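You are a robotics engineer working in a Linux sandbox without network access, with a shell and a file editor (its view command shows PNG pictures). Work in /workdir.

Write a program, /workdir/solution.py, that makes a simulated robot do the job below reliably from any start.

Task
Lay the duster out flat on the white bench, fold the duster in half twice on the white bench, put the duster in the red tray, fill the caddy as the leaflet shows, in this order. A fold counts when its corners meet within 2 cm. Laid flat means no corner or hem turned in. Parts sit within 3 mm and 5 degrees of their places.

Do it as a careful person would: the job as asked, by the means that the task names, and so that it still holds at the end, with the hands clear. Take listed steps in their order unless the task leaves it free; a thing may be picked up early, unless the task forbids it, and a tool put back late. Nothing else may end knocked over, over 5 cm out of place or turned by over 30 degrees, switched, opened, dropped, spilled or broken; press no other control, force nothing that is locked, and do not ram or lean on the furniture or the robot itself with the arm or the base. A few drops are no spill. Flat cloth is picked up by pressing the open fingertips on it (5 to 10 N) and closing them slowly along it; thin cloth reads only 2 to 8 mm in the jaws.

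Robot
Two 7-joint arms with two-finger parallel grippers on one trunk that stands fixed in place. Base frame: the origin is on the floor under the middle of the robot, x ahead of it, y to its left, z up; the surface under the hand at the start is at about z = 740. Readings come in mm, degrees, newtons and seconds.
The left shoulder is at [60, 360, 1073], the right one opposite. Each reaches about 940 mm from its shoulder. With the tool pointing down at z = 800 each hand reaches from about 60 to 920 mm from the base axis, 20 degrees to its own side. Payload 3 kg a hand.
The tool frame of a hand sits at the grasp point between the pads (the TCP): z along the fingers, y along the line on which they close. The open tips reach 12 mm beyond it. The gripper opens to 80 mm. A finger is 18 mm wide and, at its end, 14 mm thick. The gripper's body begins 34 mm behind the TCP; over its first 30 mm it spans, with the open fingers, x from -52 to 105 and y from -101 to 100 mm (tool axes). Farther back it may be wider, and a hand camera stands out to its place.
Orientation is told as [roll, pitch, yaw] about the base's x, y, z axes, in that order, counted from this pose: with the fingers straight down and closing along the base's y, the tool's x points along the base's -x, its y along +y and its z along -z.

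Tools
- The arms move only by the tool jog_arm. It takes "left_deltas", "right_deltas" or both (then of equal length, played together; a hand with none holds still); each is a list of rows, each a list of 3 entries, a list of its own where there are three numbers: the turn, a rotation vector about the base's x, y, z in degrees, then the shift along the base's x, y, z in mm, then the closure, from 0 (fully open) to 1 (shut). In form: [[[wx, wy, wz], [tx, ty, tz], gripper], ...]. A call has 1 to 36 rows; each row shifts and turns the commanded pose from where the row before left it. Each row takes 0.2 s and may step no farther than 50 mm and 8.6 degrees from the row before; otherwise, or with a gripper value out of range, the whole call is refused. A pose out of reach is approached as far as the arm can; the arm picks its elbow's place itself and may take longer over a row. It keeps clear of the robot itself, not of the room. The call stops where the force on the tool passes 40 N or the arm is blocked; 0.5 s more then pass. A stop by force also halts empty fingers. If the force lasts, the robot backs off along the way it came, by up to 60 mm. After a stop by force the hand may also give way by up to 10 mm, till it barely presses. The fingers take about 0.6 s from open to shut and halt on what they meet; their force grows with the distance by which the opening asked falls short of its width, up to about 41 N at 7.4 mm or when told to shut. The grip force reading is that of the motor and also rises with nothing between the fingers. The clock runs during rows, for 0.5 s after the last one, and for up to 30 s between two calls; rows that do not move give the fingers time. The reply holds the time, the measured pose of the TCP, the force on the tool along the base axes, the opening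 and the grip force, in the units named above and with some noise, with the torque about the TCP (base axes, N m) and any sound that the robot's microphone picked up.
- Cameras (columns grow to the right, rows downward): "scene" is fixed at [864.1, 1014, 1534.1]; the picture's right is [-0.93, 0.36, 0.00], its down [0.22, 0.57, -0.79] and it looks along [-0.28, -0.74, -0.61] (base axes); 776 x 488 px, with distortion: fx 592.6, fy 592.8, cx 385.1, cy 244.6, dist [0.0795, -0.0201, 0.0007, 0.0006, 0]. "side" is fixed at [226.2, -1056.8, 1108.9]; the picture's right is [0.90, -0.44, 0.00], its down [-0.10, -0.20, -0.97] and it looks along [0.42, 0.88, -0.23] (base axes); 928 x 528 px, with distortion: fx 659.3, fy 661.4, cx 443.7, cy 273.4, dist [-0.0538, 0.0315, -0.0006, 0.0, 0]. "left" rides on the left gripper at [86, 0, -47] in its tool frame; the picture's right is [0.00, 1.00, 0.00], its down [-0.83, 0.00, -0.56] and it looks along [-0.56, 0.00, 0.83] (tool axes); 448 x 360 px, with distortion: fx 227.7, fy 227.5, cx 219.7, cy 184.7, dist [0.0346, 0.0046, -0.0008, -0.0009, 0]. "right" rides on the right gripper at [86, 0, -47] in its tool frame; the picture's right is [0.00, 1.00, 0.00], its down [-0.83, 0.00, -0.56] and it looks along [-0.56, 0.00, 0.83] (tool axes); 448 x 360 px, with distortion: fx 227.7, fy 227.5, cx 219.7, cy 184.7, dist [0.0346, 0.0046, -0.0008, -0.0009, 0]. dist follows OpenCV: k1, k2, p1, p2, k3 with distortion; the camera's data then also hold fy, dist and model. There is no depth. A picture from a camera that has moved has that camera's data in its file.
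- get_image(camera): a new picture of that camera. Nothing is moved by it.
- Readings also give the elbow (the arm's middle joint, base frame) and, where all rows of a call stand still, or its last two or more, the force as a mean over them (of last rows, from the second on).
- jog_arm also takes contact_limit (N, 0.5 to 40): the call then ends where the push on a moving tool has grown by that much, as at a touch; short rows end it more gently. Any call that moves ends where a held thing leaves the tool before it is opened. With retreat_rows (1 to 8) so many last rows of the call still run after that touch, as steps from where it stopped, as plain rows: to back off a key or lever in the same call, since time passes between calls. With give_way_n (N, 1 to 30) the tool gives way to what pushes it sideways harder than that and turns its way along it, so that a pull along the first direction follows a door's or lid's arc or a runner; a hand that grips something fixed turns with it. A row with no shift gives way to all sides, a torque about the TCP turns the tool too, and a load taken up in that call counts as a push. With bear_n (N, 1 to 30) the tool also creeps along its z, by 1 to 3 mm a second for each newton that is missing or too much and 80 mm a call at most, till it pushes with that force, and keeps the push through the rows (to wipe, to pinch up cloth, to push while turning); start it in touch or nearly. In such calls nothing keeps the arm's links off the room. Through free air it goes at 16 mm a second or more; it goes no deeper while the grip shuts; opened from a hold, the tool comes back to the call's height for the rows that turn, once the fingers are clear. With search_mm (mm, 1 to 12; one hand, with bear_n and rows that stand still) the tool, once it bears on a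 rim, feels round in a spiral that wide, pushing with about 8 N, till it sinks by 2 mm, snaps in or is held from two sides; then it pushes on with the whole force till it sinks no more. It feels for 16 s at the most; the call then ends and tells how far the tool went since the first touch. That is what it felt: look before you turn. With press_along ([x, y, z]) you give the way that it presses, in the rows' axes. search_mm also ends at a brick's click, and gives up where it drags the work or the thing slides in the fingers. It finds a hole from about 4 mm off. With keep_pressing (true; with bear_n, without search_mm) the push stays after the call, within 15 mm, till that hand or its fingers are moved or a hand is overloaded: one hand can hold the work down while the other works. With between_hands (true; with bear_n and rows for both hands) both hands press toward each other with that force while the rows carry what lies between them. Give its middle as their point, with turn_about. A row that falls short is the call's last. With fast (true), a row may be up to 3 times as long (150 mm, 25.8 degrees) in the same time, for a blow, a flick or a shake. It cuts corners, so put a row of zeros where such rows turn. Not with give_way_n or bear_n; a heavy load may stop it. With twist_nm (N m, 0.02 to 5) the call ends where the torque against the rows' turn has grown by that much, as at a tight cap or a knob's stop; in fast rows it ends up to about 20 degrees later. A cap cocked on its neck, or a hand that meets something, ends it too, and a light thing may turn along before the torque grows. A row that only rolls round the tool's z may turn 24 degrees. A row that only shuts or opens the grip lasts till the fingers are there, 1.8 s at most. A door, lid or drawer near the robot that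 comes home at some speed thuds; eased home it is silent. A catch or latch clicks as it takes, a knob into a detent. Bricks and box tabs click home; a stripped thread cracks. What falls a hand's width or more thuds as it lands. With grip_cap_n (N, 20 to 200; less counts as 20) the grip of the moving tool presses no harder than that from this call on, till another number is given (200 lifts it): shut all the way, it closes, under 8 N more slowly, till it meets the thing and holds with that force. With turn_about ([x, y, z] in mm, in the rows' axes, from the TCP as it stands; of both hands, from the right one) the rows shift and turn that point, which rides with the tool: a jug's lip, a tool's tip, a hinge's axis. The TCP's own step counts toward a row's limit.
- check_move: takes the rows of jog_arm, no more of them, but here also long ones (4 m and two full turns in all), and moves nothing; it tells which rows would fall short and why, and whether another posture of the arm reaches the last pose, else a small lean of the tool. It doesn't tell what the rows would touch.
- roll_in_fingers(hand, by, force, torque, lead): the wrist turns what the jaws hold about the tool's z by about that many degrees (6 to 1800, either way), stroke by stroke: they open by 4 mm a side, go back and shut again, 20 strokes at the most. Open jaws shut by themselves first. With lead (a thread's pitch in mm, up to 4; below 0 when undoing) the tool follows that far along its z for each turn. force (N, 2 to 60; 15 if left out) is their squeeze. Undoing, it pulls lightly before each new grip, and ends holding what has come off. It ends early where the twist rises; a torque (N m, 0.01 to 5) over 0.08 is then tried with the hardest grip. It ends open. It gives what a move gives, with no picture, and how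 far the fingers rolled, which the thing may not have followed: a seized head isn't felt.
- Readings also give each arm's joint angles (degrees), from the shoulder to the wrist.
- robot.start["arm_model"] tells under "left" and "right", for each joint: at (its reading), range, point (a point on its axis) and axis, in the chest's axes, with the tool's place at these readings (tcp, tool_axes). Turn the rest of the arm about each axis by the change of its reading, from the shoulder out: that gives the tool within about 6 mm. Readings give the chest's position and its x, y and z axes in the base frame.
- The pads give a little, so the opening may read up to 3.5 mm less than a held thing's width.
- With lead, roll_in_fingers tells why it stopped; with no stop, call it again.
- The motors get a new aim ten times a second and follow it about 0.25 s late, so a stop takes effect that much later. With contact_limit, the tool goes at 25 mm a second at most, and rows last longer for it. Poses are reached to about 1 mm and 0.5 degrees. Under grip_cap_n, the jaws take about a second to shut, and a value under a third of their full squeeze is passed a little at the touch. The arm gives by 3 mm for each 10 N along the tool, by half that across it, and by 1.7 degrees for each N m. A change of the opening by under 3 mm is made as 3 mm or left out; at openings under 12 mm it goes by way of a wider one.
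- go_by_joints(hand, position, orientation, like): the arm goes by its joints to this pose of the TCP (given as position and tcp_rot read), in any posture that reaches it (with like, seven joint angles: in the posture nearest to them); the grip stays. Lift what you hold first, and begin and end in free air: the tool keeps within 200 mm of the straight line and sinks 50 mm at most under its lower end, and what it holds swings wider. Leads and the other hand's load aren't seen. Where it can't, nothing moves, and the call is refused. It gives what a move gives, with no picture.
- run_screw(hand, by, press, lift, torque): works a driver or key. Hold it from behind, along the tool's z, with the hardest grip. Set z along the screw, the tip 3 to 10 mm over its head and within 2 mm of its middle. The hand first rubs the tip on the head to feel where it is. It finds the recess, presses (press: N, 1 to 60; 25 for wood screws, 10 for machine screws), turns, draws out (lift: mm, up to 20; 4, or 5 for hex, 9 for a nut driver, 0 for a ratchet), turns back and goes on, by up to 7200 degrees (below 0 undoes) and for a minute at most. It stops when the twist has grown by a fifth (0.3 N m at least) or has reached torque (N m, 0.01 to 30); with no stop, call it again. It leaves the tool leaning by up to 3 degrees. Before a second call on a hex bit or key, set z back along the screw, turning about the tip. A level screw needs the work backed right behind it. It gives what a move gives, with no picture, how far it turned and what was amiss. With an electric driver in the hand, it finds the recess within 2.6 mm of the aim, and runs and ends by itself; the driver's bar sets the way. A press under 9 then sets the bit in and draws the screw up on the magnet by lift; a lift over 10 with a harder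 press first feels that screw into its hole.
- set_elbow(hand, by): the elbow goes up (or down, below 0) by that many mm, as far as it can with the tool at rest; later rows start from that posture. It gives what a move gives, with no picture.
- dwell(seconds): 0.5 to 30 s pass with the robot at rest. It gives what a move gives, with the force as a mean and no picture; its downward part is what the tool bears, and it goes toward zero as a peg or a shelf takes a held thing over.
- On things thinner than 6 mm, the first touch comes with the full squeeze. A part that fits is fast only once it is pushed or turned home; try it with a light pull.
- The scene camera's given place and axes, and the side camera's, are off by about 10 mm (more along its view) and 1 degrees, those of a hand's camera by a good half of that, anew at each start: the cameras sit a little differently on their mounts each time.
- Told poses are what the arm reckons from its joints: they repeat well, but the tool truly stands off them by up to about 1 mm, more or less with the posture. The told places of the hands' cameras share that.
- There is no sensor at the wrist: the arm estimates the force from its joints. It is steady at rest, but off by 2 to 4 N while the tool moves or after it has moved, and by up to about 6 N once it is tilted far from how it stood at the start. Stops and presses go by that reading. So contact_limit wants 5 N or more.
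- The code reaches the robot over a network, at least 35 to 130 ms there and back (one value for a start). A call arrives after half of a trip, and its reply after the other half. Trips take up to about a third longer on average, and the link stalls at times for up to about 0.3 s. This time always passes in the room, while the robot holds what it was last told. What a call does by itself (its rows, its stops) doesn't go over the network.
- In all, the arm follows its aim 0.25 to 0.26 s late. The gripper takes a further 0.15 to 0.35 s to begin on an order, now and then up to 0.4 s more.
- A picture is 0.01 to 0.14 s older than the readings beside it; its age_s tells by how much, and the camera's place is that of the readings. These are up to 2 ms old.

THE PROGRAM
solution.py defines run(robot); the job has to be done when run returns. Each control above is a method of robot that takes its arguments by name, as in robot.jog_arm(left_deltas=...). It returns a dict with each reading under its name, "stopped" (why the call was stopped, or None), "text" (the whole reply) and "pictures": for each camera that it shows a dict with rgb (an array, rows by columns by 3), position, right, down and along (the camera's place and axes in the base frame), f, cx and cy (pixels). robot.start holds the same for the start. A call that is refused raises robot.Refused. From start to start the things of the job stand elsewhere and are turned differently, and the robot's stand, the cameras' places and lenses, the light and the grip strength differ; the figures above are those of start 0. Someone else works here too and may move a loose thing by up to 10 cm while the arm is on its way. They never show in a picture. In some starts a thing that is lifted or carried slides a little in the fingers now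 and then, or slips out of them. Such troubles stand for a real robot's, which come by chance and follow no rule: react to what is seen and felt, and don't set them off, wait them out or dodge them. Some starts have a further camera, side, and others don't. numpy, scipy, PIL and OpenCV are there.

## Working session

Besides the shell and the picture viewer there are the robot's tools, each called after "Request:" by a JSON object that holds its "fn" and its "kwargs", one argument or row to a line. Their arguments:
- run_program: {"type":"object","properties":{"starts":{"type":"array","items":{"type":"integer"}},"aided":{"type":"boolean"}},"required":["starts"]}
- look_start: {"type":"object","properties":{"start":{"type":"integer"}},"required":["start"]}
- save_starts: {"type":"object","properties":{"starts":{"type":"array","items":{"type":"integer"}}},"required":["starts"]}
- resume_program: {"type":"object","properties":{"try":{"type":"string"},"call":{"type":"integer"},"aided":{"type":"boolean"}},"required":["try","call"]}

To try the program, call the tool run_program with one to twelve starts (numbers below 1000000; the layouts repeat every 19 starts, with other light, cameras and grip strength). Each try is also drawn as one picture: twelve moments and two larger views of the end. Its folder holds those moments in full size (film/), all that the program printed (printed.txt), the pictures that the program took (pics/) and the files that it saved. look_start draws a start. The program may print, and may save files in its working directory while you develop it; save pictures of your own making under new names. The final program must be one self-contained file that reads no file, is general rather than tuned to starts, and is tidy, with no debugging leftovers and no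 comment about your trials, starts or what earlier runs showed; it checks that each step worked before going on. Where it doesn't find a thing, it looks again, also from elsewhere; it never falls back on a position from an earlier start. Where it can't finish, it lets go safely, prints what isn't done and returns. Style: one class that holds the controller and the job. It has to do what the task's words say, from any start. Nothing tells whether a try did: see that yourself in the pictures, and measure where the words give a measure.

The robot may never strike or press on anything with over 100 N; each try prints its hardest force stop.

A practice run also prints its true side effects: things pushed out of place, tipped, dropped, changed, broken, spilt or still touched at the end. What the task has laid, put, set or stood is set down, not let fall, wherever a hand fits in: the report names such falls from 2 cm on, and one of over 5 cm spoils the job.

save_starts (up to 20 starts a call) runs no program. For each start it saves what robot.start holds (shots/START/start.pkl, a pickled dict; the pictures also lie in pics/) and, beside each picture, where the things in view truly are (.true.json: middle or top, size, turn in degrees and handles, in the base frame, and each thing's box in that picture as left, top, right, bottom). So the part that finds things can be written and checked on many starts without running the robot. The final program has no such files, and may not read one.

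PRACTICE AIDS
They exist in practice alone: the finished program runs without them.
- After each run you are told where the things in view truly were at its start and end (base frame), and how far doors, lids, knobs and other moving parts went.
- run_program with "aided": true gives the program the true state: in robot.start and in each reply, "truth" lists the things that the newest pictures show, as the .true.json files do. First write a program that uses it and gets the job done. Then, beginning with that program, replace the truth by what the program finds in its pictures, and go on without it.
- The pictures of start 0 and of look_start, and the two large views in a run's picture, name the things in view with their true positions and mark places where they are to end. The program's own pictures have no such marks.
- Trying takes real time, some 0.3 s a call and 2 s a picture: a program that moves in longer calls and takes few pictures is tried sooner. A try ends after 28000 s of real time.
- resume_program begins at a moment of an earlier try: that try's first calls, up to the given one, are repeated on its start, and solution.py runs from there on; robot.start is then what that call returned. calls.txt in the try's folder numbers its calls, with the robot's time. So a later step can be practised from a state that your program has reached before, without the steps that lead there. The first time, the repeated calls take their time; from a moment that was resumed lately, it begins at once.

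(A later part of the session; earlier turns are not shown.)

```bash
cd /workdir && cat src/c_see.py src/d_survey.py
```

```text
    # ---------------------------------------------------------------- cameras

    def picture(self, camera):
        shot = self.robot.get_image(camera=camera)['pictures'][camera]
        view = {'camera': camera, 'rgb': np.asarray(shot['rgb']), 'place': np.array(shot['position'], float),
                'axes': np.column_stack([shot['right'], shot['down'], shot['along']]),
                'focal': np.array([shot['f'], shot.get('fy', shot['f'])]), 'centre': np.array([shot['cx'], shot['cy']]),
                'dist': np.array(shot.get('dist', np.zeros(5)), float)}
        return self.toned(view)

    def toned(self, view):
        """Adds each pixel's tone against the bench, whose shading is fitted as a smooth field."""
        soft = cv2.GaussianBlur(view['rgb'].astype(np.float32), (0, 0), 0.7) + 4
        rows, columns = np.indices(soft.shape[:2])
        x, y = columns / soft.shape[1] - 0.5, rows / soft.shape[0] - 0.5
        terms = np.stack([np.ones_like(x), x, y, x * x, x * y, y * y], -1)
        u, v = columns[:CLEAR_ROWS:6, ::6].ravel(), rows[:CLEAR_ROWS:6, ::6].ravel()
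        ground, light, basis = self.on_level(view, np.column_stack([u, v]), BENCH), np.log(soft[v, u]), terms[v, u]
        grey = np.ptp(light, axis=1) < 0.3
        likely = grey & (ground[:, 0] > 250) & (ground[:, 0] < 950) & (np.abs(ground[:, 1]) < 620)
        likely = likely if likely.sum() > 50 else np.ones_like(grey)
        keep = likely & (light.mean(1) > np.percentile(light[likely].mean(1), 75) - 0.25)
        for _ in range(3):
            field = np.linalg.solve(basis[keep].T @ basis[keep] + np.diag([1e-6] + [0.3] * 5), basis[keep].T @ light[keep])
            keep = likely & (np.abs(light - basis @ field).max(1) < 0.15)
        red, green, blue = np.moveaxis(soft / np.exp(terms @ field), -1, 0)
        total = red + green + blue
        tones = np.stack([np.log(total / 3), (red - green) / total, ((red + green) / 2 - blue) / total], -1)
        return dict(view, soft=soft, tones=tones.astype(np.float32))

    def lens(self, view, mount=None):
        """The camera's place and axes, corrected by what is known of its mount."""
        mount = self.mount[view['camera']] if mount is None else mount
        return view['place'] + view['axes'] @ mount[:3], view['axes'] @ spin(mount[3:])

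    def project(self, view, points, mount=None):
        place, axes = self.lens(view, mount)
        local = (np.asarray(points, float) - place) @ axes
        depth = np.maximum(local[..., 2], 1e-3)
        x, y = np.clip(local[..., 0] / depth, -3, 3), np.clip(local[..., 1] / depth, -3, 3)
        k1, k2, p1, p2, k3 = view['dist']
        r2 = np.minimum(x * x + y * y, 2.5)
        radial = 1 + r2 * (k1 + r2 * (k2 + r2 * k3))
        return np.stack([x * radial + 2 * p1 * x * y + p2 * (r2 + 2 * x * x),
                         y * radial + p1 * (r2 + 2 * y * y) + 2 * p2 * x * y], -1) * view['focal'] + view['centre']

    def on_level(self, view, pixels, z):
        """Where the lines of sight through these pixels meet the level z."""
        (fx, fy), (cx, cy) = view['focal'], view['centre']
        flat = cv2.undistortPoints(np.asarray(pixels, float).reshape(-1, 1, 2), np.array([[fx, 0, cx], [0, fy, cy], [0, 0, 1]]), view['dist'])
        place, axes = self.lens(view)
        lines = np.column_stack([flat[:, 0], np.ones(len(flat))]) @ axes.T
        return place + lines * ((z - place[2]) / np.minimum(lines[:, 2], -1e-3))[:, None]

    def tones_at(self, view, points):
        """The tones seen at these points, and which of them lie in the picture clear of the fingers."""
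        u, v = np.moveaxis(np.rint(self.project(view, points)).astype(int), -1, 0)
        seen = (u >= 0) & (u < view['rgb'].shape[1]) & (v >= 0) & (v < CLEAR_ROWS)
        return view['tones'][v * seen, u * seen], seen

    @staticmethod
    def aim(target, out, distance, slant=0.0):
        """The hand pose whose camera sees `target` clear of the fingers, from `slant` degrees toward `out`."""
        turn = facing(out, slant - 24)
        toward = spin(slant * np.cross(UP, unit(at(out, 0)))) @ UP
        return target + toward * distance - turn @ CAMERA, turn

    # ---------------------------------------------------------------- finding things

    @staticmethod
    def yellow(view):
        """For each pixel, the share of it that is duster."""
        red, green, blue = np.moveaxis(cv2.GaussianBlur(view['rgb'].astype(np.float32), (0, 0), 0.8), -1, 0)
        chroma = np.minimum(red, green) - blue
        sure = (chroma > 0.17 * (red + green + blue) + 6) & (green > 0.68 * red) & (green < 1.15 * red)
        sure = cv2.erode(sure.astype(np.uint8), np.ones((3, 3), np.uint8)).astype(np.float32)
        weight = cv2.blur(sure, (9, 9))
        level = cv2.blur(chroma * sure, (9, 9)) / np.maximum(weight, 1e-4)
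        return np.where(weight > 0.02, np.maximum(np.clip(chroma / np.maximum(level, 1), 0, 1), sure), 0).astype(np.float32)

    @staticmethod
    def red(view):
        return view['tones'][..., 1] * 2.5

    def patch(self, view, colour, height):
        """The outline of the largest patch of a colour on the bench, counter-clockwise with a point every 2 mm."""
        fine = cv2.resize(colour(view), None, fx=3, fy=3, interpolation=cv2.INTER_CUBIC)
        best, most, (low, high) = None, 7000.0, self.bench_area(0)
        for contour in cv2.findContours((fine > 0.5).astype(np.uint8), cv2.RETR_EXTERNAL, cv2.CHAIN_APPROX_NONE)[0]:
            if len(contour) > 200:
                points = self.on_level(view, (contour[:, 0] - 1.0) / 3, BENCH + height)[:, :2]
                size = cv2.contourArea(points.astype(np.float32))
                if size > most and np.all((low < points.mean(0)) & (points.mean(0) < high)):
                    best, most = points, size
        return None if best is None else evenly(np.mean([np.roll(best, k, 0) for k in range(-3, 4)], 0), 2.0)

    def likeness(self, views, marks, poses):
        """How well the marks match the pictures at each of these poses, from 0 to 1."""
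        cos, sin = np.cos(np.radians(poses[:, 2:])), np.sin(np.radians(poses[:, 2:]))
        points, normals = (np.stack([cos * m[:, 0] - sin * m[:, 1], sin * m[:, 0] + cos * m[:, 1], 0 * cos + m[:, 2]], -1) for m in (marks, marks[:, 3:]))
        points += np.column_stack([poses[:, :2], np.full(len(poses), BENCH)])[:, None]
        colour = np.hypot(marks[:, 7], marks[:, 8])
        spread = np.column_stack([0.07 + 0.28 * np.abs(marks[:, 6]) + colour, 0.016 + 0.27 * np.abs(marks[:, 7:9])])
        weight = np.maximum(marks[:, 9], 0) * (1 + 30 * colour)
        total, cover = 0.0, 0.15 * len(views)
        for view in views:
            tones, seen = self.tones_at(view, points)
            match = np.exp(-0.5 * (((tones - marks[:, 6:9]) / spread) ** 2).sum(-1)) * seen
            front = (normals * unit(self.lens(view)[0] - points)).sum(-1)
            own = weight * np.maximum(front - 0.15, 0)
            ring = (marks[:, 9] < 0) & (front < 0.15)
            share = (own * seen).sum(1) / (own.sum(1) + 1e-9)
            total = total + (own * match).sum(1) / (own.sum(1) + 1e-9) - 0.8 * share * (ring * match).sum(1) / (ring.sum(1) + 1e-9)
            cover = cover + share
        return total / cover

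    def search(self, views, thing, low, high, step, taken=None):
        """The best pose of a thing in a region, away from the points `taken`, with its likeness."""
        cells = np.stack(np.meshgrid(np.arange(low[0], high[0], step), np.arange(low[1], high[1], step), [thing['yaws'][len(thing['yaws']) // 2]]), -1).reshape(-1, 3)
        if taken is not None:
            cells = cells[cKDTree(taken[:, :2]).query(cells[:, :2], distance_upper_bound=20)[0] > 16]
        if not len(cells):
            return np.r_[low[:2], 0], 0.0
        cells = cells[np.argsort(-self.likeness(views, thing['key'], cells))[:250 if step < 10 else 700]]
        poses = np.array([(x, y, yaw) for x, y, _ in cells for yaw in thing['yaws']], float)
        turning = len(thing['yaws']) > 1
        moves = np.array([(x, y, yaw) for x in (-step, 0, step) for y in (-step, 0, step) for yaw in ((-12, 0, 12) if turning else (0,))])
        for scale in (0.5, 0.3, 0.15):
            poses = (poses[np.argsort(-self.likeness(views, thing['marks'], poses))[:6], None] + moves * scale).reshape(-1, 3)
        scores = self.likeness(views, thing['marks'], poses)
        return poses[np.argmax(scores)], scores.max()

    def edges(self, view, thing, pose, reach):
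        """Points on the thing's rim as seen, their outward directions, and the brightness steps found next to them."""
        hull = thing['hull']
        pixels = self.project(view, posed(hull, pose))
        ring = cv2.convexHull(pixels.astype(np.float32), returnPoints=False)[:, 0]
        points, normals = [], []
        for a, b in zip(ring, np.roll(ring, -1)):
            step = pixels[b] - pixels[a]
            count = int(np.clip(np.linalg.norm(step) / 3, 1, 60))
            trim = 0.06 if count > 4 else 0.0
            points += [hull[a] + (hull[b] - hull[a]) * (trim + (1 - 2 * trim) * (k + 0.5) / count) for k in range(count)]
            normals += [unit([step[1], -step[0]])] * count
        points, normals = np.array(points), np.array(normals)
        spots = self.project(view, posed(points, pose))
        offsets = np.arange(-reach - 1, reach + 1.1, 0.5)
        probes = (spots[:, None] + normals[:, None] * offsets[:, None]).astype(np.float32)
        colours = cv2.remap(view['soft'], probes[..., 0], probes[..., 1], cv2.INTER_LINEAR)
        slope = (colours[:, 4:] - colours[:, :-4]).sum(2)
        marks = thing['marks'][thing['marks'][:, 9] > 0]
        if marks[0, 6] > 0:
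            slope *= np.where(points[:, 2] > thing['height'] - 1, -1, 1)[:, None] if thing['upright'] else 1
        peak = np.clip(np.argmax(slope * np.exp(-(offsets[2:-2] / reach) ** 2 / 2), 1), 1, slope.shape[1] - 2)
        before, top, after = (slope[np.arange(len(peak)), peak + k] for k in (-1, 0, 1))
        shift = offsets[2 + peak] + 0.25 * np.clip((after - before) / np.maximum(2 * top - before - after, 1e-3), -2, 2)
        keep = (top > 22) & (spots > 3).all(1) & (spots[:, 0] < view['rgb'].shape[1] - 4) & (spots[:, 1] < CLEAR_ROWS + 8)
        return points[keep], normals[keep], (spots + normals * shift[:, None])[keep]

    def settle(self, views, thing, pose, reaches=(5, 3, 2), hand=None):
        """Fits the thing's rim to the pictures, and a hand's camera mount with it; also tells each view's agreement."""
        values = np.r_[pose, 0.0, self.mount[hand] if hand else []]
        for reach in reaches:
            found = [self.edges(view, thing, values[:3], reach) for view in views]

            def misfits(x):
                return [((self.project(view, posed(points, x), x[4:] if hand else None) - steps) * normals).sum(1) + x[3]
                        for view, (points, normals, steps) in zip(views, found)]

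            def misfit(x):
                return np.concatenate(misfits(x) + [(x[:3] - pose) * 0.01, x[3:4] * 2, x[4:] * np.array([0.04] * 3 + [0.5] * 3)[:len(x) - 4]])

            values = least_squares(misfit, values, loss='cauchy', f_scale=reach / 5).x
            if hand:
                self.mount[hand] = values[4:]
        return values[:3], np.array([np.mean(np.abs(m) < 0.8) if len(m) > 8 else np.nan for m in misfits(values)])

    def label_side(self, views, pose):
        """The caddy's pose, turned so that its dark pockets lie where they should."""
        rims = np.array([at(POCKETS[name], RIM) + ray(a) * PARTS[name]['girth'] * 0.42
                         for name in PARTS if PARTS[name]['round'] for a in range(0, 360, 20)])

        def lightness(candidate):
            return np.mean(np.concatenate([tones[seen, 0] for tones, seen in (self.tones_at(v, posed(rims, candidate)) for v in views)]))

        return min((pose, pose + [0, 0, 180]), key=lightness)

    def bench_edge(self, views, start, way):
        """How far the bench's top reaches from `start` along `way`."""
        runs = np.arange(0.0, 500.0, 4.0)
        points = at(start, BENCH) + runs[:, None, None] * way + np.linspace(-110, 110, 12)[:, None] * np.cross(UP, way)
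        dark, count = 0, 0
        for view in views:
            tones, seen = self.tones_at(view, points)
            dark = dark + (seen & (tones[..., 0] < -0.4) & (np.abs(tones[..., 2]) < 0.06) & (tones[..., 1] < 0.06)).sum(1)
            count = count + seen.sum(1)
        ends = np.flatnonzero((dark > 0.55 * count) | (count == 0))
        return runs[ends[0] if len(ends) else -1] - 10


    # ---------------------------------------------------------------- the survey

    def look(self, **aims):
        """Takes each named hand to its (target, side, distance, slant) and returns the hands' pictures in turn."""
        self.move({h: [self.risen(h, 980), self.aim(at(spot, BENCH), ray(out), distance, slant) + (0.0,)]
                   for h, (spot, out, distance, slant) in aims.items()}, rest=1)
        return [self.picture(h) for h in aims]

    def bench_area(self, margin):
        """The lowest and highest x and y on the bench, less a margin; generous while its edges aren't known."""
        if self.right_edge is None:
            return (300, -650), (960, 650)
        low = np.array([self.near_edge, self.right_edge])
        return low + margin, low + (BENCH_DEPTH - margin, BENCH_WIDTH - margin)

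    def hunt_caddy(self, views):
        """The caddy's rough pose, from these pictures or from further ones."""
        latest = views
        for spot in ((520, 300), (620, 100), (620, 480), (450, 480), (450, 50), None):
            pose, score = self.search(latest, CADDY, *self.bench_area(60), 16)
            self.note('hunt', pose.round(), round(score, 2))
            if score > 0.38:
                return pose
            if spot is not None:
                latest = [self.look(left=(spot, out, 520, 10))[0] for out in (180, 120)]
                views += latest
        raise GiveUp('the caddy was not found')

    def part_stations(self):
        x = self.near_edge + 150
        return [((x, 140), 130, 400, 15), ((x, 440), 200, 400, 15), ((x + 70, 280), 180, 500, 0)]

    def caddy_stations(self, caddy):
        return [(caddy, 260, 340, 10), (caddy - 80 * AHEAD, 90, 390, 20), (caddy, 10, 370, 0)]

    def fit_caddy(self, views, pose, hand=None):
        pose = self.search(views, CADDY, pose - 40, pose + 41, 10)[0]
        pose, agreement = self.settle(views, CADDY, pose, (12, 6, 3, 2), hand)
        self.things['caddy'] = CADDY, self.label_side(views, pose)
        self.note('caddy', pose.round(1), agreement.round(2), self.mount['left'].round(1))

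    def survey(self):
        """Finds everything on the bench and works out how the hands' cameras truly sit."""
        self.move({h: self.risen(h, 1100) for h in HANDS})
        left, _ = self.look(left=((520, 280), 180, 500, 0), right=((540, -330), 180, 500, 0))
        tray, right = self.see_tray((540, -330), 500.0)
        left, right = [left], [right]

        def look_on(*stations):
            for pair in zip(*stations):
                for views, view in zip((left, right), self.look(**dict(zip(HANDS, pair)))):
                    views.append(view)

        self.near_edge = tray[0] - self.bench_edge(right, tray, -AHEAD)
        look_on(self.part_stations(), [(tray - 170 * ACROSS, 180, 420, 0), (tray + 210 * ACROSS, 180, 440, 0)])
        self.right_edge = tray[1] - self.bench_edge(right, tray, -ACROSS)
        caddy = self.hunt_caddy(left)
        look_on(self.caddy_stations(caddy), [(tray, 180, 300, 0), (tray + 40 * ACROSS, 330, 400, 5), (tray, 270, 330, 10)])
        self.fit_caddy(left, caddy, 'left')
        tray, agreement = self.settle(right, TRAY, tray, (12, 6, 3, 2), 'right')
        self.things['tray'] = TRAY, tray
        self.near_edge = tray[0] - self.bench_edge(right, tray, -AHEAD)
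        self.right_edge = tray[1] - self.bench_edge(right, tray, -ACROSS)
        self.note('tray', tray.round(1), agreement.round(2), self.mount['right'].round(1), 'edges', round(self.near_edge), round(self.right_edge))
        pose, score = self.search(left, LEAFLET, (self.near_edge + 300, -150), (self.near_edge + BENCH_DEPTH, 600), 8)
        if score > 0.3:
            self.things['leaflet'] = LEAFLET, pose
        heap = self.patch(right[2], self.yellow, 2.0)
        heap = self.see_duster(np.array([self.near_edge + 250, 0, 0])) if heap is None else heap
        self.find_parts(left, list(PARTS), heap)
        return heap

    def blanked(self, view, heap):
        """The picture with the heaped duster painted over, since its colour is near the brush's."""
        bulk = np.vstack([heap[::8] + BENCH * UP, heap[::8] * 0.8 + heap.mean(0) * 0.2 + (BENCH + 55) * UP])
        cover = cv2.convexHull(self.project(view, bulk).astype(np.int32))
        return dict(view, tones=cv2.fillConvexPoly(view['tones'].copy(), cover, (0, 0, 0)))

    def find_parts(self, views, names, heap=None):
        """Finds these parts, the clearest first; one that is faint or may have fallen is looked at from close by."""
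        for name in names:
            self.things.pop(name, None)

        def best(name, pictures):
            if name == 'brush' and heap is not None:
                pictures = [self.blanked(view, heap) for view in pictures]
            low, high = self.bench_area(8)
            return max(((thing,) + self.search(pictures, thing, low + (0, 300), high - (150, 0), 6, self.skins())
                        for thing in [UPRIGHT[name]] + LYING[name] * (self.misses[name] > 0)), key=lambda find: find[2])

        found = {name: best(name, views) for name in names}
        for name in sorted(names, key=lambda n: -found[n][2]):
            thing, pose, score = found[name]
            if np.linalg.norm(self.skins()[:, :2] - pose[:2], axis=1).min() < 14:
                thing, pose, score = best(name, views)
            seen = views
            for spot in [pose] + [(self.near_edge + x, y) for x, y in ((150, 140), (150, 440), (200, -100))]:
                if score > 0.3 and (seen is not views or not self.misses[name]):
                    break
                seen = [self.look(left=(spot, out, 330, 22))[0] for out in (150, 260)]
                thing, pose, score = best(name, seen)
            self.note('part', name, thing['upright'], pose.round(), round(found[name][2], 2), round(score, 2), self.probe(name, pose))
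            if score > 0.25:
                self.things[name] = thing, self.settle(seen, thing, pose)[0]

    # ---------------------------------------------------------------- the tray

    def see_tray(self, near=None, distance=400.0):
        """Looks down on the tray, from elsewhere too if it isn't at `near`; returns its pose and the picture."""
        near = self.things['tray'][1] if near is None else near
        others = [(560, -330), (820, -450), (560, -50), (450, -480)]
        for tries in range(8):
            view = self.look(right=(near, 180, distance, np.clip((near[0] - 620) / 9, 0, 36)))[0]
            outline = self.patch(view, self.red, TRAY['height'])
            if outline is None:
                near, distance = others[tries % len(others)], 500.0
                continue
            near, sides, yaw = cv2.minAreaRect(outline[:, :2].astype(np.float32))
            self.note('see_tray', np.round(near), np.round(sides), round(yaw))
            if np.abs(np.subtract(sides, TRAY['girth'])).max() < 28:
                pose = self.settle([view], TRAY, np.r_[near, wrap(yaw, 90)], (8, 4, 2))[0]
                self.things['tray'] = TRAY, pose
                self.note('tray', pose.round(1), self.probe('tray', pose))
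                return pose, view
            distance = 500.0
        raise GiveUp('the red tray was not found')

    def slide_tray(self, goal):
        """Takes the tray by its rim and slides it to `goal`, in stages if no one hold reaches."""
        for _ in range(6):
            tray = self.see_tray()[0]
            if gap(tray, goal) < 16:
                return
            holds = []
            for side in range(0, 360, 90):
                outward = ray(tray[2] + side)
                place = at(tray, BENCH + 21) + outward * 121
                turn = facing(self.out_for('right', place, outward))
                for share in np.arange(1, 0.2, -0.1):
                    travel = at(goal[:2] - tray[:2], 0) * share
                    if all(300 < gap(p, SHOULDER['right']) < 778 for p in (place, place + travel)):
                        holds.append((share + 0.2 * abs(unit(travel) @ outward), place, turn, travel))
                        break
            for _, place, turn, travel in sorted(holds, key=lambda hold: -hold[0]):
                down = [(at(place, 900), turn, 0.72), (at(place, BENCH + 46),)]
                along = [(place + travel + UP,)]
                if not self.reachable({'right': down + along}):
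                    continue
                if self.move({'right': down}) and self.move({'right': (place,)}, 6, contact_limit=8):
                    self.jaws({'right': 0})
                    if 1.5 < self.width('right') < 9:
                        self.tray_home = tray if self.tray_home is None else self.tray_home
                        self.move({'right': along}, 30)
                        self.things['tray'] = TRAY, tray + at(self.place('right') - place, 0)
                    self.jaws({'right': 20})
                self.shift({'right': 60 * UP})
                break
        raise GiveUp('the tray could not be slid to its place')
```

```bash
cd /workdir && cat src/e_shape.py src/g_caddy.py src/h_main.py
```

```text
    # ---------------------------------------------------------------- the duster's shape

    def see_duster(self, near, distance=470.0, height=2.0):
        """Looks down on the duster, from elsewhere too if it isn't at `near`, and returns its outline."""
        self.move({h: self.risen(h, 900) for h in HANDS})
        for hand in HANDS:
            self.unwind(hand)
        others = [np.array([self.near_edge + x, y, 0]) for x, y in ((200, -300), (250, -20), (350, -400), (250, -150))]
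        for tries in range(7):
            self.move({'left': REST['left'] + (0.0,), 'right': self.aim(at(near, BENCH), -AHEAD, distance) + (0.0,)}, rest=1)
            self.view = self.picture('right')
            outline = self.patch(self.view, self.yellow, height)
            if outline is None:
                near, distance = others[tries % len(others)], 520.0
                continue
            low, high = outline.min(0), outline.max(0)
            if tries > 3 or (max(near[0] - low[0], high[0] - near[0]) < 0.52 * distance and gap((low + high) / 2, near) < 130):
                return outline
            near, distance = np.clip((low + high) / 2, (420, -520, 0), (720, 40, 0)), max(distance, high[0] - low[0] + 40)
        raise GiveUp('the duster was not found on the bench')

    @staticmethod
    def spread(outline):
        """The share of the duster's full area that an outline covers."""
        return cv2.contourArea(outline[:, :2].astype(np.float32)) / SIDE ** 2

    @staticmethod
    def depth_in(outline, point):
        return cv2.pointPolygonTest(outline[:, :2].astype(np.float32), (float(point[0]), float(point[1])), True)

    @staticmethod
    def straight(outline, index, way, limit, slack):
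        """How far the outline runs straight from a point, in which direction and through where."""
        points = outline[(index + way * np.arange(3, int(limit / 2) + 1)) % len(outline)]
        count = 12
        while count < len(points):
            along = unit(points[count] - points[0])
            if np.abs(np.cross(points[:count] - points[0], along)[:, 2]).max() > slack:
                break
            count += 1
        count = max(12, count - 3)
        along = np.linalg.svd(points[:count] - points[:count].mean(0), full_matrices=False)[2][0]
        return 2.0 * (count + 2), along * np.sign(along @ (points[count - 1] - points[0])), points[:count].mean(0)

    def corners(self, outline):
        """The outline's pointed places, each with its two edges."""
        back, on = np.roll(outline, 12, 0) - outline, np.roll(outline, -12, 0) - outline
        opening = np.degrees(np.arctan2(np.cross(on, back)[:, 2], (on * back).sum(1))) % 360
        found = []
        for index in np.flatnonzero(opening < 135):
            if opening[index] > opening[(index + np.arange(-10, 11)) % len(outline)].min():
                continue
            (run0, edge0, mean0), (run1, edge1, mean1) = (self.straight(outline, index, way, 110, 5) for way in (-1, 1))
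            angle = (heading(edge0) - heading(edge1)) % 360
            tip = outline[index]
            if 30 < angle < 140:
                cross = mean0 + edge0 * np.cross(mean1 - mean0, edge1)[2] / np.cross(edge0, edge1)[2]
                tip = cross if gap(cross, tip) < 9 else tip
            found.append({'index': index, 'tip': tip, 'back': edge0, 'on': edge1, 'angle': angle, 'run': min(run0, run1),
                          'blunt': gap(tip, outline[index])})
        return found

    @staticmethod
    def frame(outline):
        """The four corners, a long side first, of the quadrangle that an outline follows; None if it follows none."""
        box = np.column_stack([cv2.boxPoints(cv2.minAreaRect(outline[:, :2].astype(np.float32))), np.zeros(4)])
        box = box if np.cross(box[1] - box[0], box[2] - box[1])[2] > 0 else box[::-1]
        for _ in range(2):
            lines = []
            for a, b in zip(box, np.roll(box, -1, 0)):
                run, off = (outline - a) @ unit(b - a), np.cross(unit(b - a), outline - a)[:, 2]
                points = outline[(run > 12) & (run < gap(a, b) - 12) & (np.abs(off) < 25)]
                if len(points) < 20:
                    return None
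                lines.append((points.mean(0), np.linalg.svd(points - points.mean(0), full_matrices=False)[2][0]))
            box = np.array([m + e * np.cross(n - m, f)[2] / np.cross(e, f)[2] for (m, e), (n, f) in zip(lines[-1:] + lines[:-1], lines)])
        return box if gap(box[0], box[1]) > gap(box[1], box[2]) else np.roll(box, 1, 0)

    def flaws(self, outline, box, folds):
        """By how much each side of the box is too long, and by how much the outline misses each of its corners."""
        off = np.abs([self.depth_in(box, point) for point in outline])
        apart = np.linalg.norm(outline[:, None] - box, axis=2)
        dents = np.array([max(apart[:, k].min(), off[apart.argmin(1) == k].max(initial=0)) for k in range(4)])
        return np.linalg.norm(box - np.roll(box, -1, 0), axis=1) - SIZES[folds] * 2, dents

    def creases(self, outline, height):
        """The area of dark lines, cast by turned hems and loose layers, well inside the outline in the latest picture."""
        low, size = outline.min(0)[:2], np.ptp(outline, axis=0).astype(int) + 1
        x, y = np.meshgrid(low[0] + np.arange(size[0]), low[1] + np.arange(size[1]))
        pixels = self.project(self.view, np.stack([x, y, np.full_like(x, BENCH + height)], -1)).astype(np.float32)
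        light = np.log(cv2.remap(self.view['soft'][..., :2].sum(2), pixels, None, cv2.INTER_LINEAR, borderMode=cv2.BORDER_REPLICATE))
        inside = cv2.fillPoly(np.zeros(light.shape, np.uint8), [np.rint(outline[:, :2] - low).astype(np.int32)], 1)
        depth = cv2.distanceTransform(np.pad(inside, 1), cv2.DIST_L2, 3)[1:-1, 1:-1]
        weight = (depth > 4).astype(np.float32)
        fine, coarse = (cv2.GaussianBlur(light * weight, (0, 0), s) / (cv2.GaussianBlur(weight, (0, 0), s) + 1e-6) for s in (1.5, 7))
        return int(np.sum((fine - coarse < -0.045) & (depth > 11)))

    # ---------------------------------------------------------------- filling the caddy

    def pocket(self, name):
        caddy = self.things['caddy'][1]
        return np.r_[posed(at(POCKETS[name], 0), caddy)[:2], caddy[2]]

    def see_parts(self, loose):
        """Looks over the caddy and the parts afresh; returns those that aren't in their pockets."""
        views = [self.look(left=station)[0] for station in self.part_stations()]
        caddy = self.hunt_caddy(views)
        views += [self.look(left=station)[0] for station in self.caddy_stations(caddy)]
        self.fit_caddy(views, caddy)
        seated = {name: self.likeness(views[-3:], SEATED[name]['marks'], self.pocket(name)[None])[0] for name in PARTS}
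        self.note('seated', {n: (n not in loose, round(float(s), 2)) for n, s in seated.items()})
        loose = [name for name in PARTS if seated[name] < (0.42 if name in loose and self.misses[name] else 1 if name in loose else 0.12)]
        for name in set(PARTS) - set(loose):
            self.things[name] = SEATED[name], self.pocket(name)
        self.find_parts(views, loose)
        return loose

    def room(self, place, turn, opening, points):
        """The worth of a pose of the left hand: its clearance, less a little for a wound wrist."""
        if not self.in_range('left', place, turn):
            return -10.0
        return min(self.clearance(place, turn, opening, points, 3), 14) - max(0, self.wound('left', place, turn) - 80) / 12

    def grips(self, name):
        """Ways to take a part and set it in its pocket, the roomiest first: the hand's side at each, and its lean."""
        part, pose = self.things[name]
        points, height, pocket = self.skins(name), BENCH + part['height'] - 11, self.pocket(name)
        takes = range(0, 360, 15) if part['round'] else pose[2] + np.array([90, 270])
        puts = range(0, 360, 15) if part['round'] else pocket[2] + np.array([90, 270])
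        found = []
        for lean in (0, 10, -10, 20, -20, 28, -28):
            taking = {a: self.room(at(pose, height), facing(ray(a), lean), part['neck'] + 22, points) for a in takes}
            putting = {a: self.room(at(pocket, height + FLOOR), facing(ray(a), lean), part['neck'] + 9, points) for a in puts}
            found += [(min(taking[a], putting[b]) + (taking[a] + putting[b]) / 8 - abs(lean) / 10 - abs(wrap(a - b)) / 120, a, b, lean)
                      for a in takes for b in puts if min(taking[a], putting[b]) > 1]
        return sorted(found, reverse=True)

    def fallen_grips(self, name):
        """Ways to lift a fallen part and stand it on a free spot or, failing that, to lay it there turned to suit the hand."""
        part, pose = self.things[name]
        points, head = self.skins(name), spin(pose[2] * UP) @ part['turn'] @ UP
        opening = np.ptp(posed(part['hull'], pose) @ np.cross(UP, head)) + 22
        spots = np.array([(self.near_edge + x, y, 0) for x in range(110, 231, 30) for y in range(-60, 421, 30)], float)
        spot = spots[np.argmax(np.minimum(cKDTree(points[:, :2]).query(spots[:, :2])[0], 140) + spots[:, 1] / 100)]
        found = []
        for reach, lean, side in product((part['height'] - 14, part['height'] * 0.6), (50, 40, 20, 0, -20, -40), (1, -1)):
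            place = posed(part['origin'], pose) + head * reach
            place, turn = at(place, max(place[2], BENCH + 17)), facing(head * side, lean * side)
            taking, stands = self.room(place, turn, opening, points), lean >= 40
            for bearing in range(0, 360, 30) if stands else [225 - heading(head)]:
                put = at(spot, BENCH + reach) if stands else at(spot, place[2])
                put_turn = spin(bearing * UP) @ spin(90 * stands * np.cross(head, UP)) @ turn
                least = min(taking, self.room(put, put_turn, opening, points)) if taking > 1 else 0
                if least > 1:
                    found.append((min(least, 8) + 6 * stands + reach / 40 - abs(wrap(bearing)) / 100, place, turn, put, put_turn, opening))
        return sorted(found, key=lambda grip: -grip[0])

    def stand_up(self, grips):
        """Lifts a fallen part by the first of these grips that the arm can make, and sets it down again."""
        for _, place, turn, put, put_turn, opening in grips[:12] + grips[12::6]:
            down = [(at(place, 960), turn, 1 - opening / 80), (place + 40 * UP,)]
            over = [(at(place, 960),), (at(put, 960), put_turn), (put + 18 * UP,)]
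            if self.reachable({'left': down + [(place,)] + over}):
                break
        else:
            return
        self.note('stand_up', place.round(), turn[:, 2].round(2), put.round(), put_turn[:, 2].round(2))
        if self.move({'left': [self.risen('left', 960)] + down}) and self.move({'left': (place,)}, 6, contact_limit=8):
            self.jaws({'left': 0})
            self.note('gripped', self.width('left'))
            if self.holds('left') and not self.move({'left': over}, 25) and self.holds('left'):
                self.move({'left': [self.risen('left', 960), down[0][:2], (place + 18 * UP,)]}, 25)
            if self.holds('left'):
                self.shift({'left': -32 * UP}, step=3, contact_limit=6)
        self.jaws({'left': opening})
        self.move({'left': self.risen('left', 960)}, 20)
        self.move({'left': REST['left']})

    def headroom(self, name, start, end):
        """How high a part's foot has to be to pass over what stands between two places."""
        points = self.skins(name, 'leaflet')
        path = np.linspace(start[:2], end[:2], 40)
        near = cKDTree(path).query(points[:, :2])[0] < PARTS[name]['girth'] / 2 + 22
        return points[near, 2].max(initial=BENCH) + 18

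    def take(self, name, side, lean):
        """Looks at a part from just over it and grips it; returns the hand's place, or None."""
        part, pose = self.things[name]
        height, opening = BENCH + part['height'] - 11, part['neck'] + 22
        self.move({'left': [self.risen('left', 900), (at(pose, 910), facing(ray(side), lean), 0.0)]})
        self.move({'left': (at(pose, max(height + 62, 885)),)}, rest=1)
        views = [self.picture('left')]
        rough, score = self.search(views, part, pose - 12, pose + 12, 3)
        fine, agreement = self.settle(views, part, pose if gap(rough, pose) < 5 else rough, (8, 5, 3))
        self.note('take', name, side, lean, round(score, 2), (fine - pose).round(1), agreement.round(2), self.probe(name, fine))
        if score < 0.12:
            return None
        side += 0 if part['round'] else wrap(fine[2] - pose[2], 180)
        self.things[name] = part, fine
        if not (self.move({'left': (at(fine, height + 30), facing(ray(side), lean), 1 - opening / 80)}, 20) and
                self.move({'left': (at(fine, height),)}, 6, contact_limit=8)):
            return None
        self.jaws({'left': 0})
        self.note('gripped', self.width('left'), self.now['left_wrist_force'])
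        return self.place('left') if -6 < self.width('left') - part['neck'] < 6 else None

    def seat(self, name, side, lean):
        """Lowers the held part into its pocket, feeling for the opening if it meets the rim; tells whether it went in."""
        floor = BENCH + PARTS[name]['height'] - 11 + FLOOR
        depth = RIM - FLOOR
        if not self.move({'left': (at(self.pocket(name), floor + depth + 6), facing(ray(side), lean))}, 12, contact_limit=8, rest=2) and not self.holds('left'):
            return False
        bias = float(np.clip(self.now['left_wrist_force'][2], -5, 5))
        if not self.move({'left': (at(self.pocket(name), floor + depth - 10),)}, 2.5, contact_limit=5) and self.holds('left'):
            self.jog({'left': [[[0, 0, 0], [0, 0, 0], 1.0]] * 3}, bear_n=9 + bias, search_mm=5, press_along=[0, 0, -1])
            self.note('searched', (self.place('left') - at(self.pocket(name), floor)).round(1), self.now['text'][:200])
        if self.holds('left') and self.place('left')[2] < floor + depth - 6:
            self.move({'left': (at(self.place('left'), floor - 4),)}, 3, contact_limit=6)
        self.note('seat', name, (self.place('left') - at(self.pocket(name), floor)).round(1), self.now['left_wrist_force'], self.width('left'))
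        return self.holds('left') and self.place('left')[2] < floor + 13

    def release(self, name):
        self.jaws({'left': PARTS[name]['neck'] + 9})
        self.move({'left': [(self.place('left') + 25 * UP,), self.risen('left', 900)]}, 20)

    def next_part(self, loose):
        """The part to take next, with its grips: the first of the leaflet's present row that leaves the hand room."""
        choices = []
        for name in loose:
            grips = [] if name not in self.things else self.grips(name) if self.things[name][0]['upright'] else self.fallen_grips(name)
            if grips:
                choices.append((min(grips[0][0], 9) - 20 * (POCKETS[name][1] < 0) - 3 * self.misses[name], name, grips))
                if choices[-1][0] in (9, -11):
                    break
        return max(choices, key=lambda choice: choice[0], default=(0, None, []))[1:]

    def put_in(self, name, grips):
        """Moves one part from the bench into its pocket; tells whether that worked."""
        pose, hold = self.things[name][1], PARTS[name]['height'] - 11
        for _, take, put, lean in grips[:60:5]:
            pocket = self.pocket(name)
            level = max(self.headroom(name, pose, pocket) + hold, BENCH + hold + RIM + 30)
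            taking, putting = facing(ray(take), lean), facing(ray(put), lean)
            if self.reachable({'left': [(at(pose, 910), taking), (at(pose, BENCH + hold),), (at(pose, level),),
                                        (at(pocket, level), putting), (at(pocket, BENCH + hold),)]}):
                break
        else:
            return False
        origin = self.take(name, take, lean)
        if origin is None:
            self.jaws({'left': min(80, max(self.width('left'), PARTS[name]['neck'] + 22))})
            self.move({'left': self.risen('left', 900)}, 20)
            return False
        taking, level = self.turn('left'), max(level, 885)
        if self.move({'left': [(at(origin, level),), (at(pocket, level), putting)]}, 30, rest=1):
            caddy = self.things['caddy'][1]
            fine, agreement = self.settle([self.picture('left')], CADDY, caddy, (6, 3, 2))
            self.note('caddy', put, (fine - caddy).round(1), agreement.round(2), self.probe('caddy', fine), self.probe('pocket', name, fine))
            if agreement[0] > 0.4:
                self.things['caddy'] = CADDY, fine
                if self.seat(name, put + fine[2] - caddy[2], lean):
                    self.release(name)
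                    self.things[name] = SEATED[name], self.pocket(name)
                    return True
        if self.holds('left'):
            self.move({'left': [self.risen('left', level), (at(origin, level), taking), (origin + 16 * UP,)]}, 30)
            self.move({'left': (origin - 3 * UP,)}, 3, contact_limit=6)
        self.release(name)
        return False

    def fill_caddy(self):
        """Sets the parts in their pockets in the leaflet's order, looking everything over after a mishap and at the end."""
        self.move({'right': [self.risen('right', 950), REST['right']]})
        loose, fresh = list(PARTS), False
        while True:
            self.unwind('left')
            if not (fresh and loose):
                loose = self.see_parts(loose)
            if not loose:
                return
            hopeful = [name for name in loose if self.misses[name] < 7]
            if not hopeful:
                raise GiveUp('not in the caddy: ' + ', '.join(loose))
            name, grips = self.next_part(hopeful)
            upright = name is not None and self.things[name][0]['upright']
            fresh = upright and self.put_in(name, grips)
            if name is not None and not upright:
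                self.stand_up(grips)
            self.note('PUT', name, upright, fresh, grips[0][0] if grips else None)
            for tried in [name] if name else hopeful:
                self.misses[tried] += 0.5 if fresh else 1 if name else 2
            if fresh:
                loose.remove(name)

    # ---------------------------------------------------------------- the job

    def put_duster_away(self, near):
        """Clears room on the bench by sliding the tray aside, then flattens, folds and stows the duster."""
        self.parking = np.array([min(self.near_edge + BENCH_DEPTH - 123, 955), self.right_edge + 147, 0])
        standing = self.skins('tray', 'leaflet')
        self.zone = np.array([min(max(self.near_edge + 185, 520), self.parking[0] - 318),
                              np.clip(standing[:, 1].min() - 285, self.right_edge + 330, -220), 0])
        self.note('zone', self.zone.round(), 'parking', self.parking.round())
        self.move({'left': REST['left']})
        for _ in range(8):
            for _ in range(4):
                if self.tray_home is None or gap(self.things['tray'][1], self.parking) < 40:
                    break
                outline = self.see_duster(near)
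                if np.abs(outline - at(self.things['tray'][1], 0)).max(1).min() > 130:
                    break
                self.draw_out(outline, None)
            self.slide_tray(self.parking)
            if self.stow(self.fold_duster(near)):
                return
            near = self.zone
        raise GiveUp('the duster is not folded and in the tray')

    def stand_clear(self):
        """Sets down whatever a hand still holds and takes both hands up and away."""
        for hand in HANDS:
            if self.holds(hand):
                self.move({hand: (at(self.place(hand), TOUCH + 10),)}, 5, contact_limit=6)
                self.jaws({hand: min(80, self.width(hand) + 30)})
            self.move({hand: self.risen(hand, 980)})
        self.move({h: REST[h] + (0.0,) for h in HANDS})

    def work(self):
        steps = ['lay the duster flat, fold it twice and put it in the tray', 'fill the caddy']
        try:
            heap = self.survey()
            try:
                self.put_duster_away(heap.mean(0))
                steps.pop(0)
            finally:
                if self.tray_home is not None:
                    self.slide_tray(self.tray_home)
            self.fill_caddy()
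            print('The job is done.')
        except (GiveUp, self.robot.Refused) as reason:
            print('Not done: %s (%s).' % ('; '.join(steps), reason))
        self.stand_clear()
```

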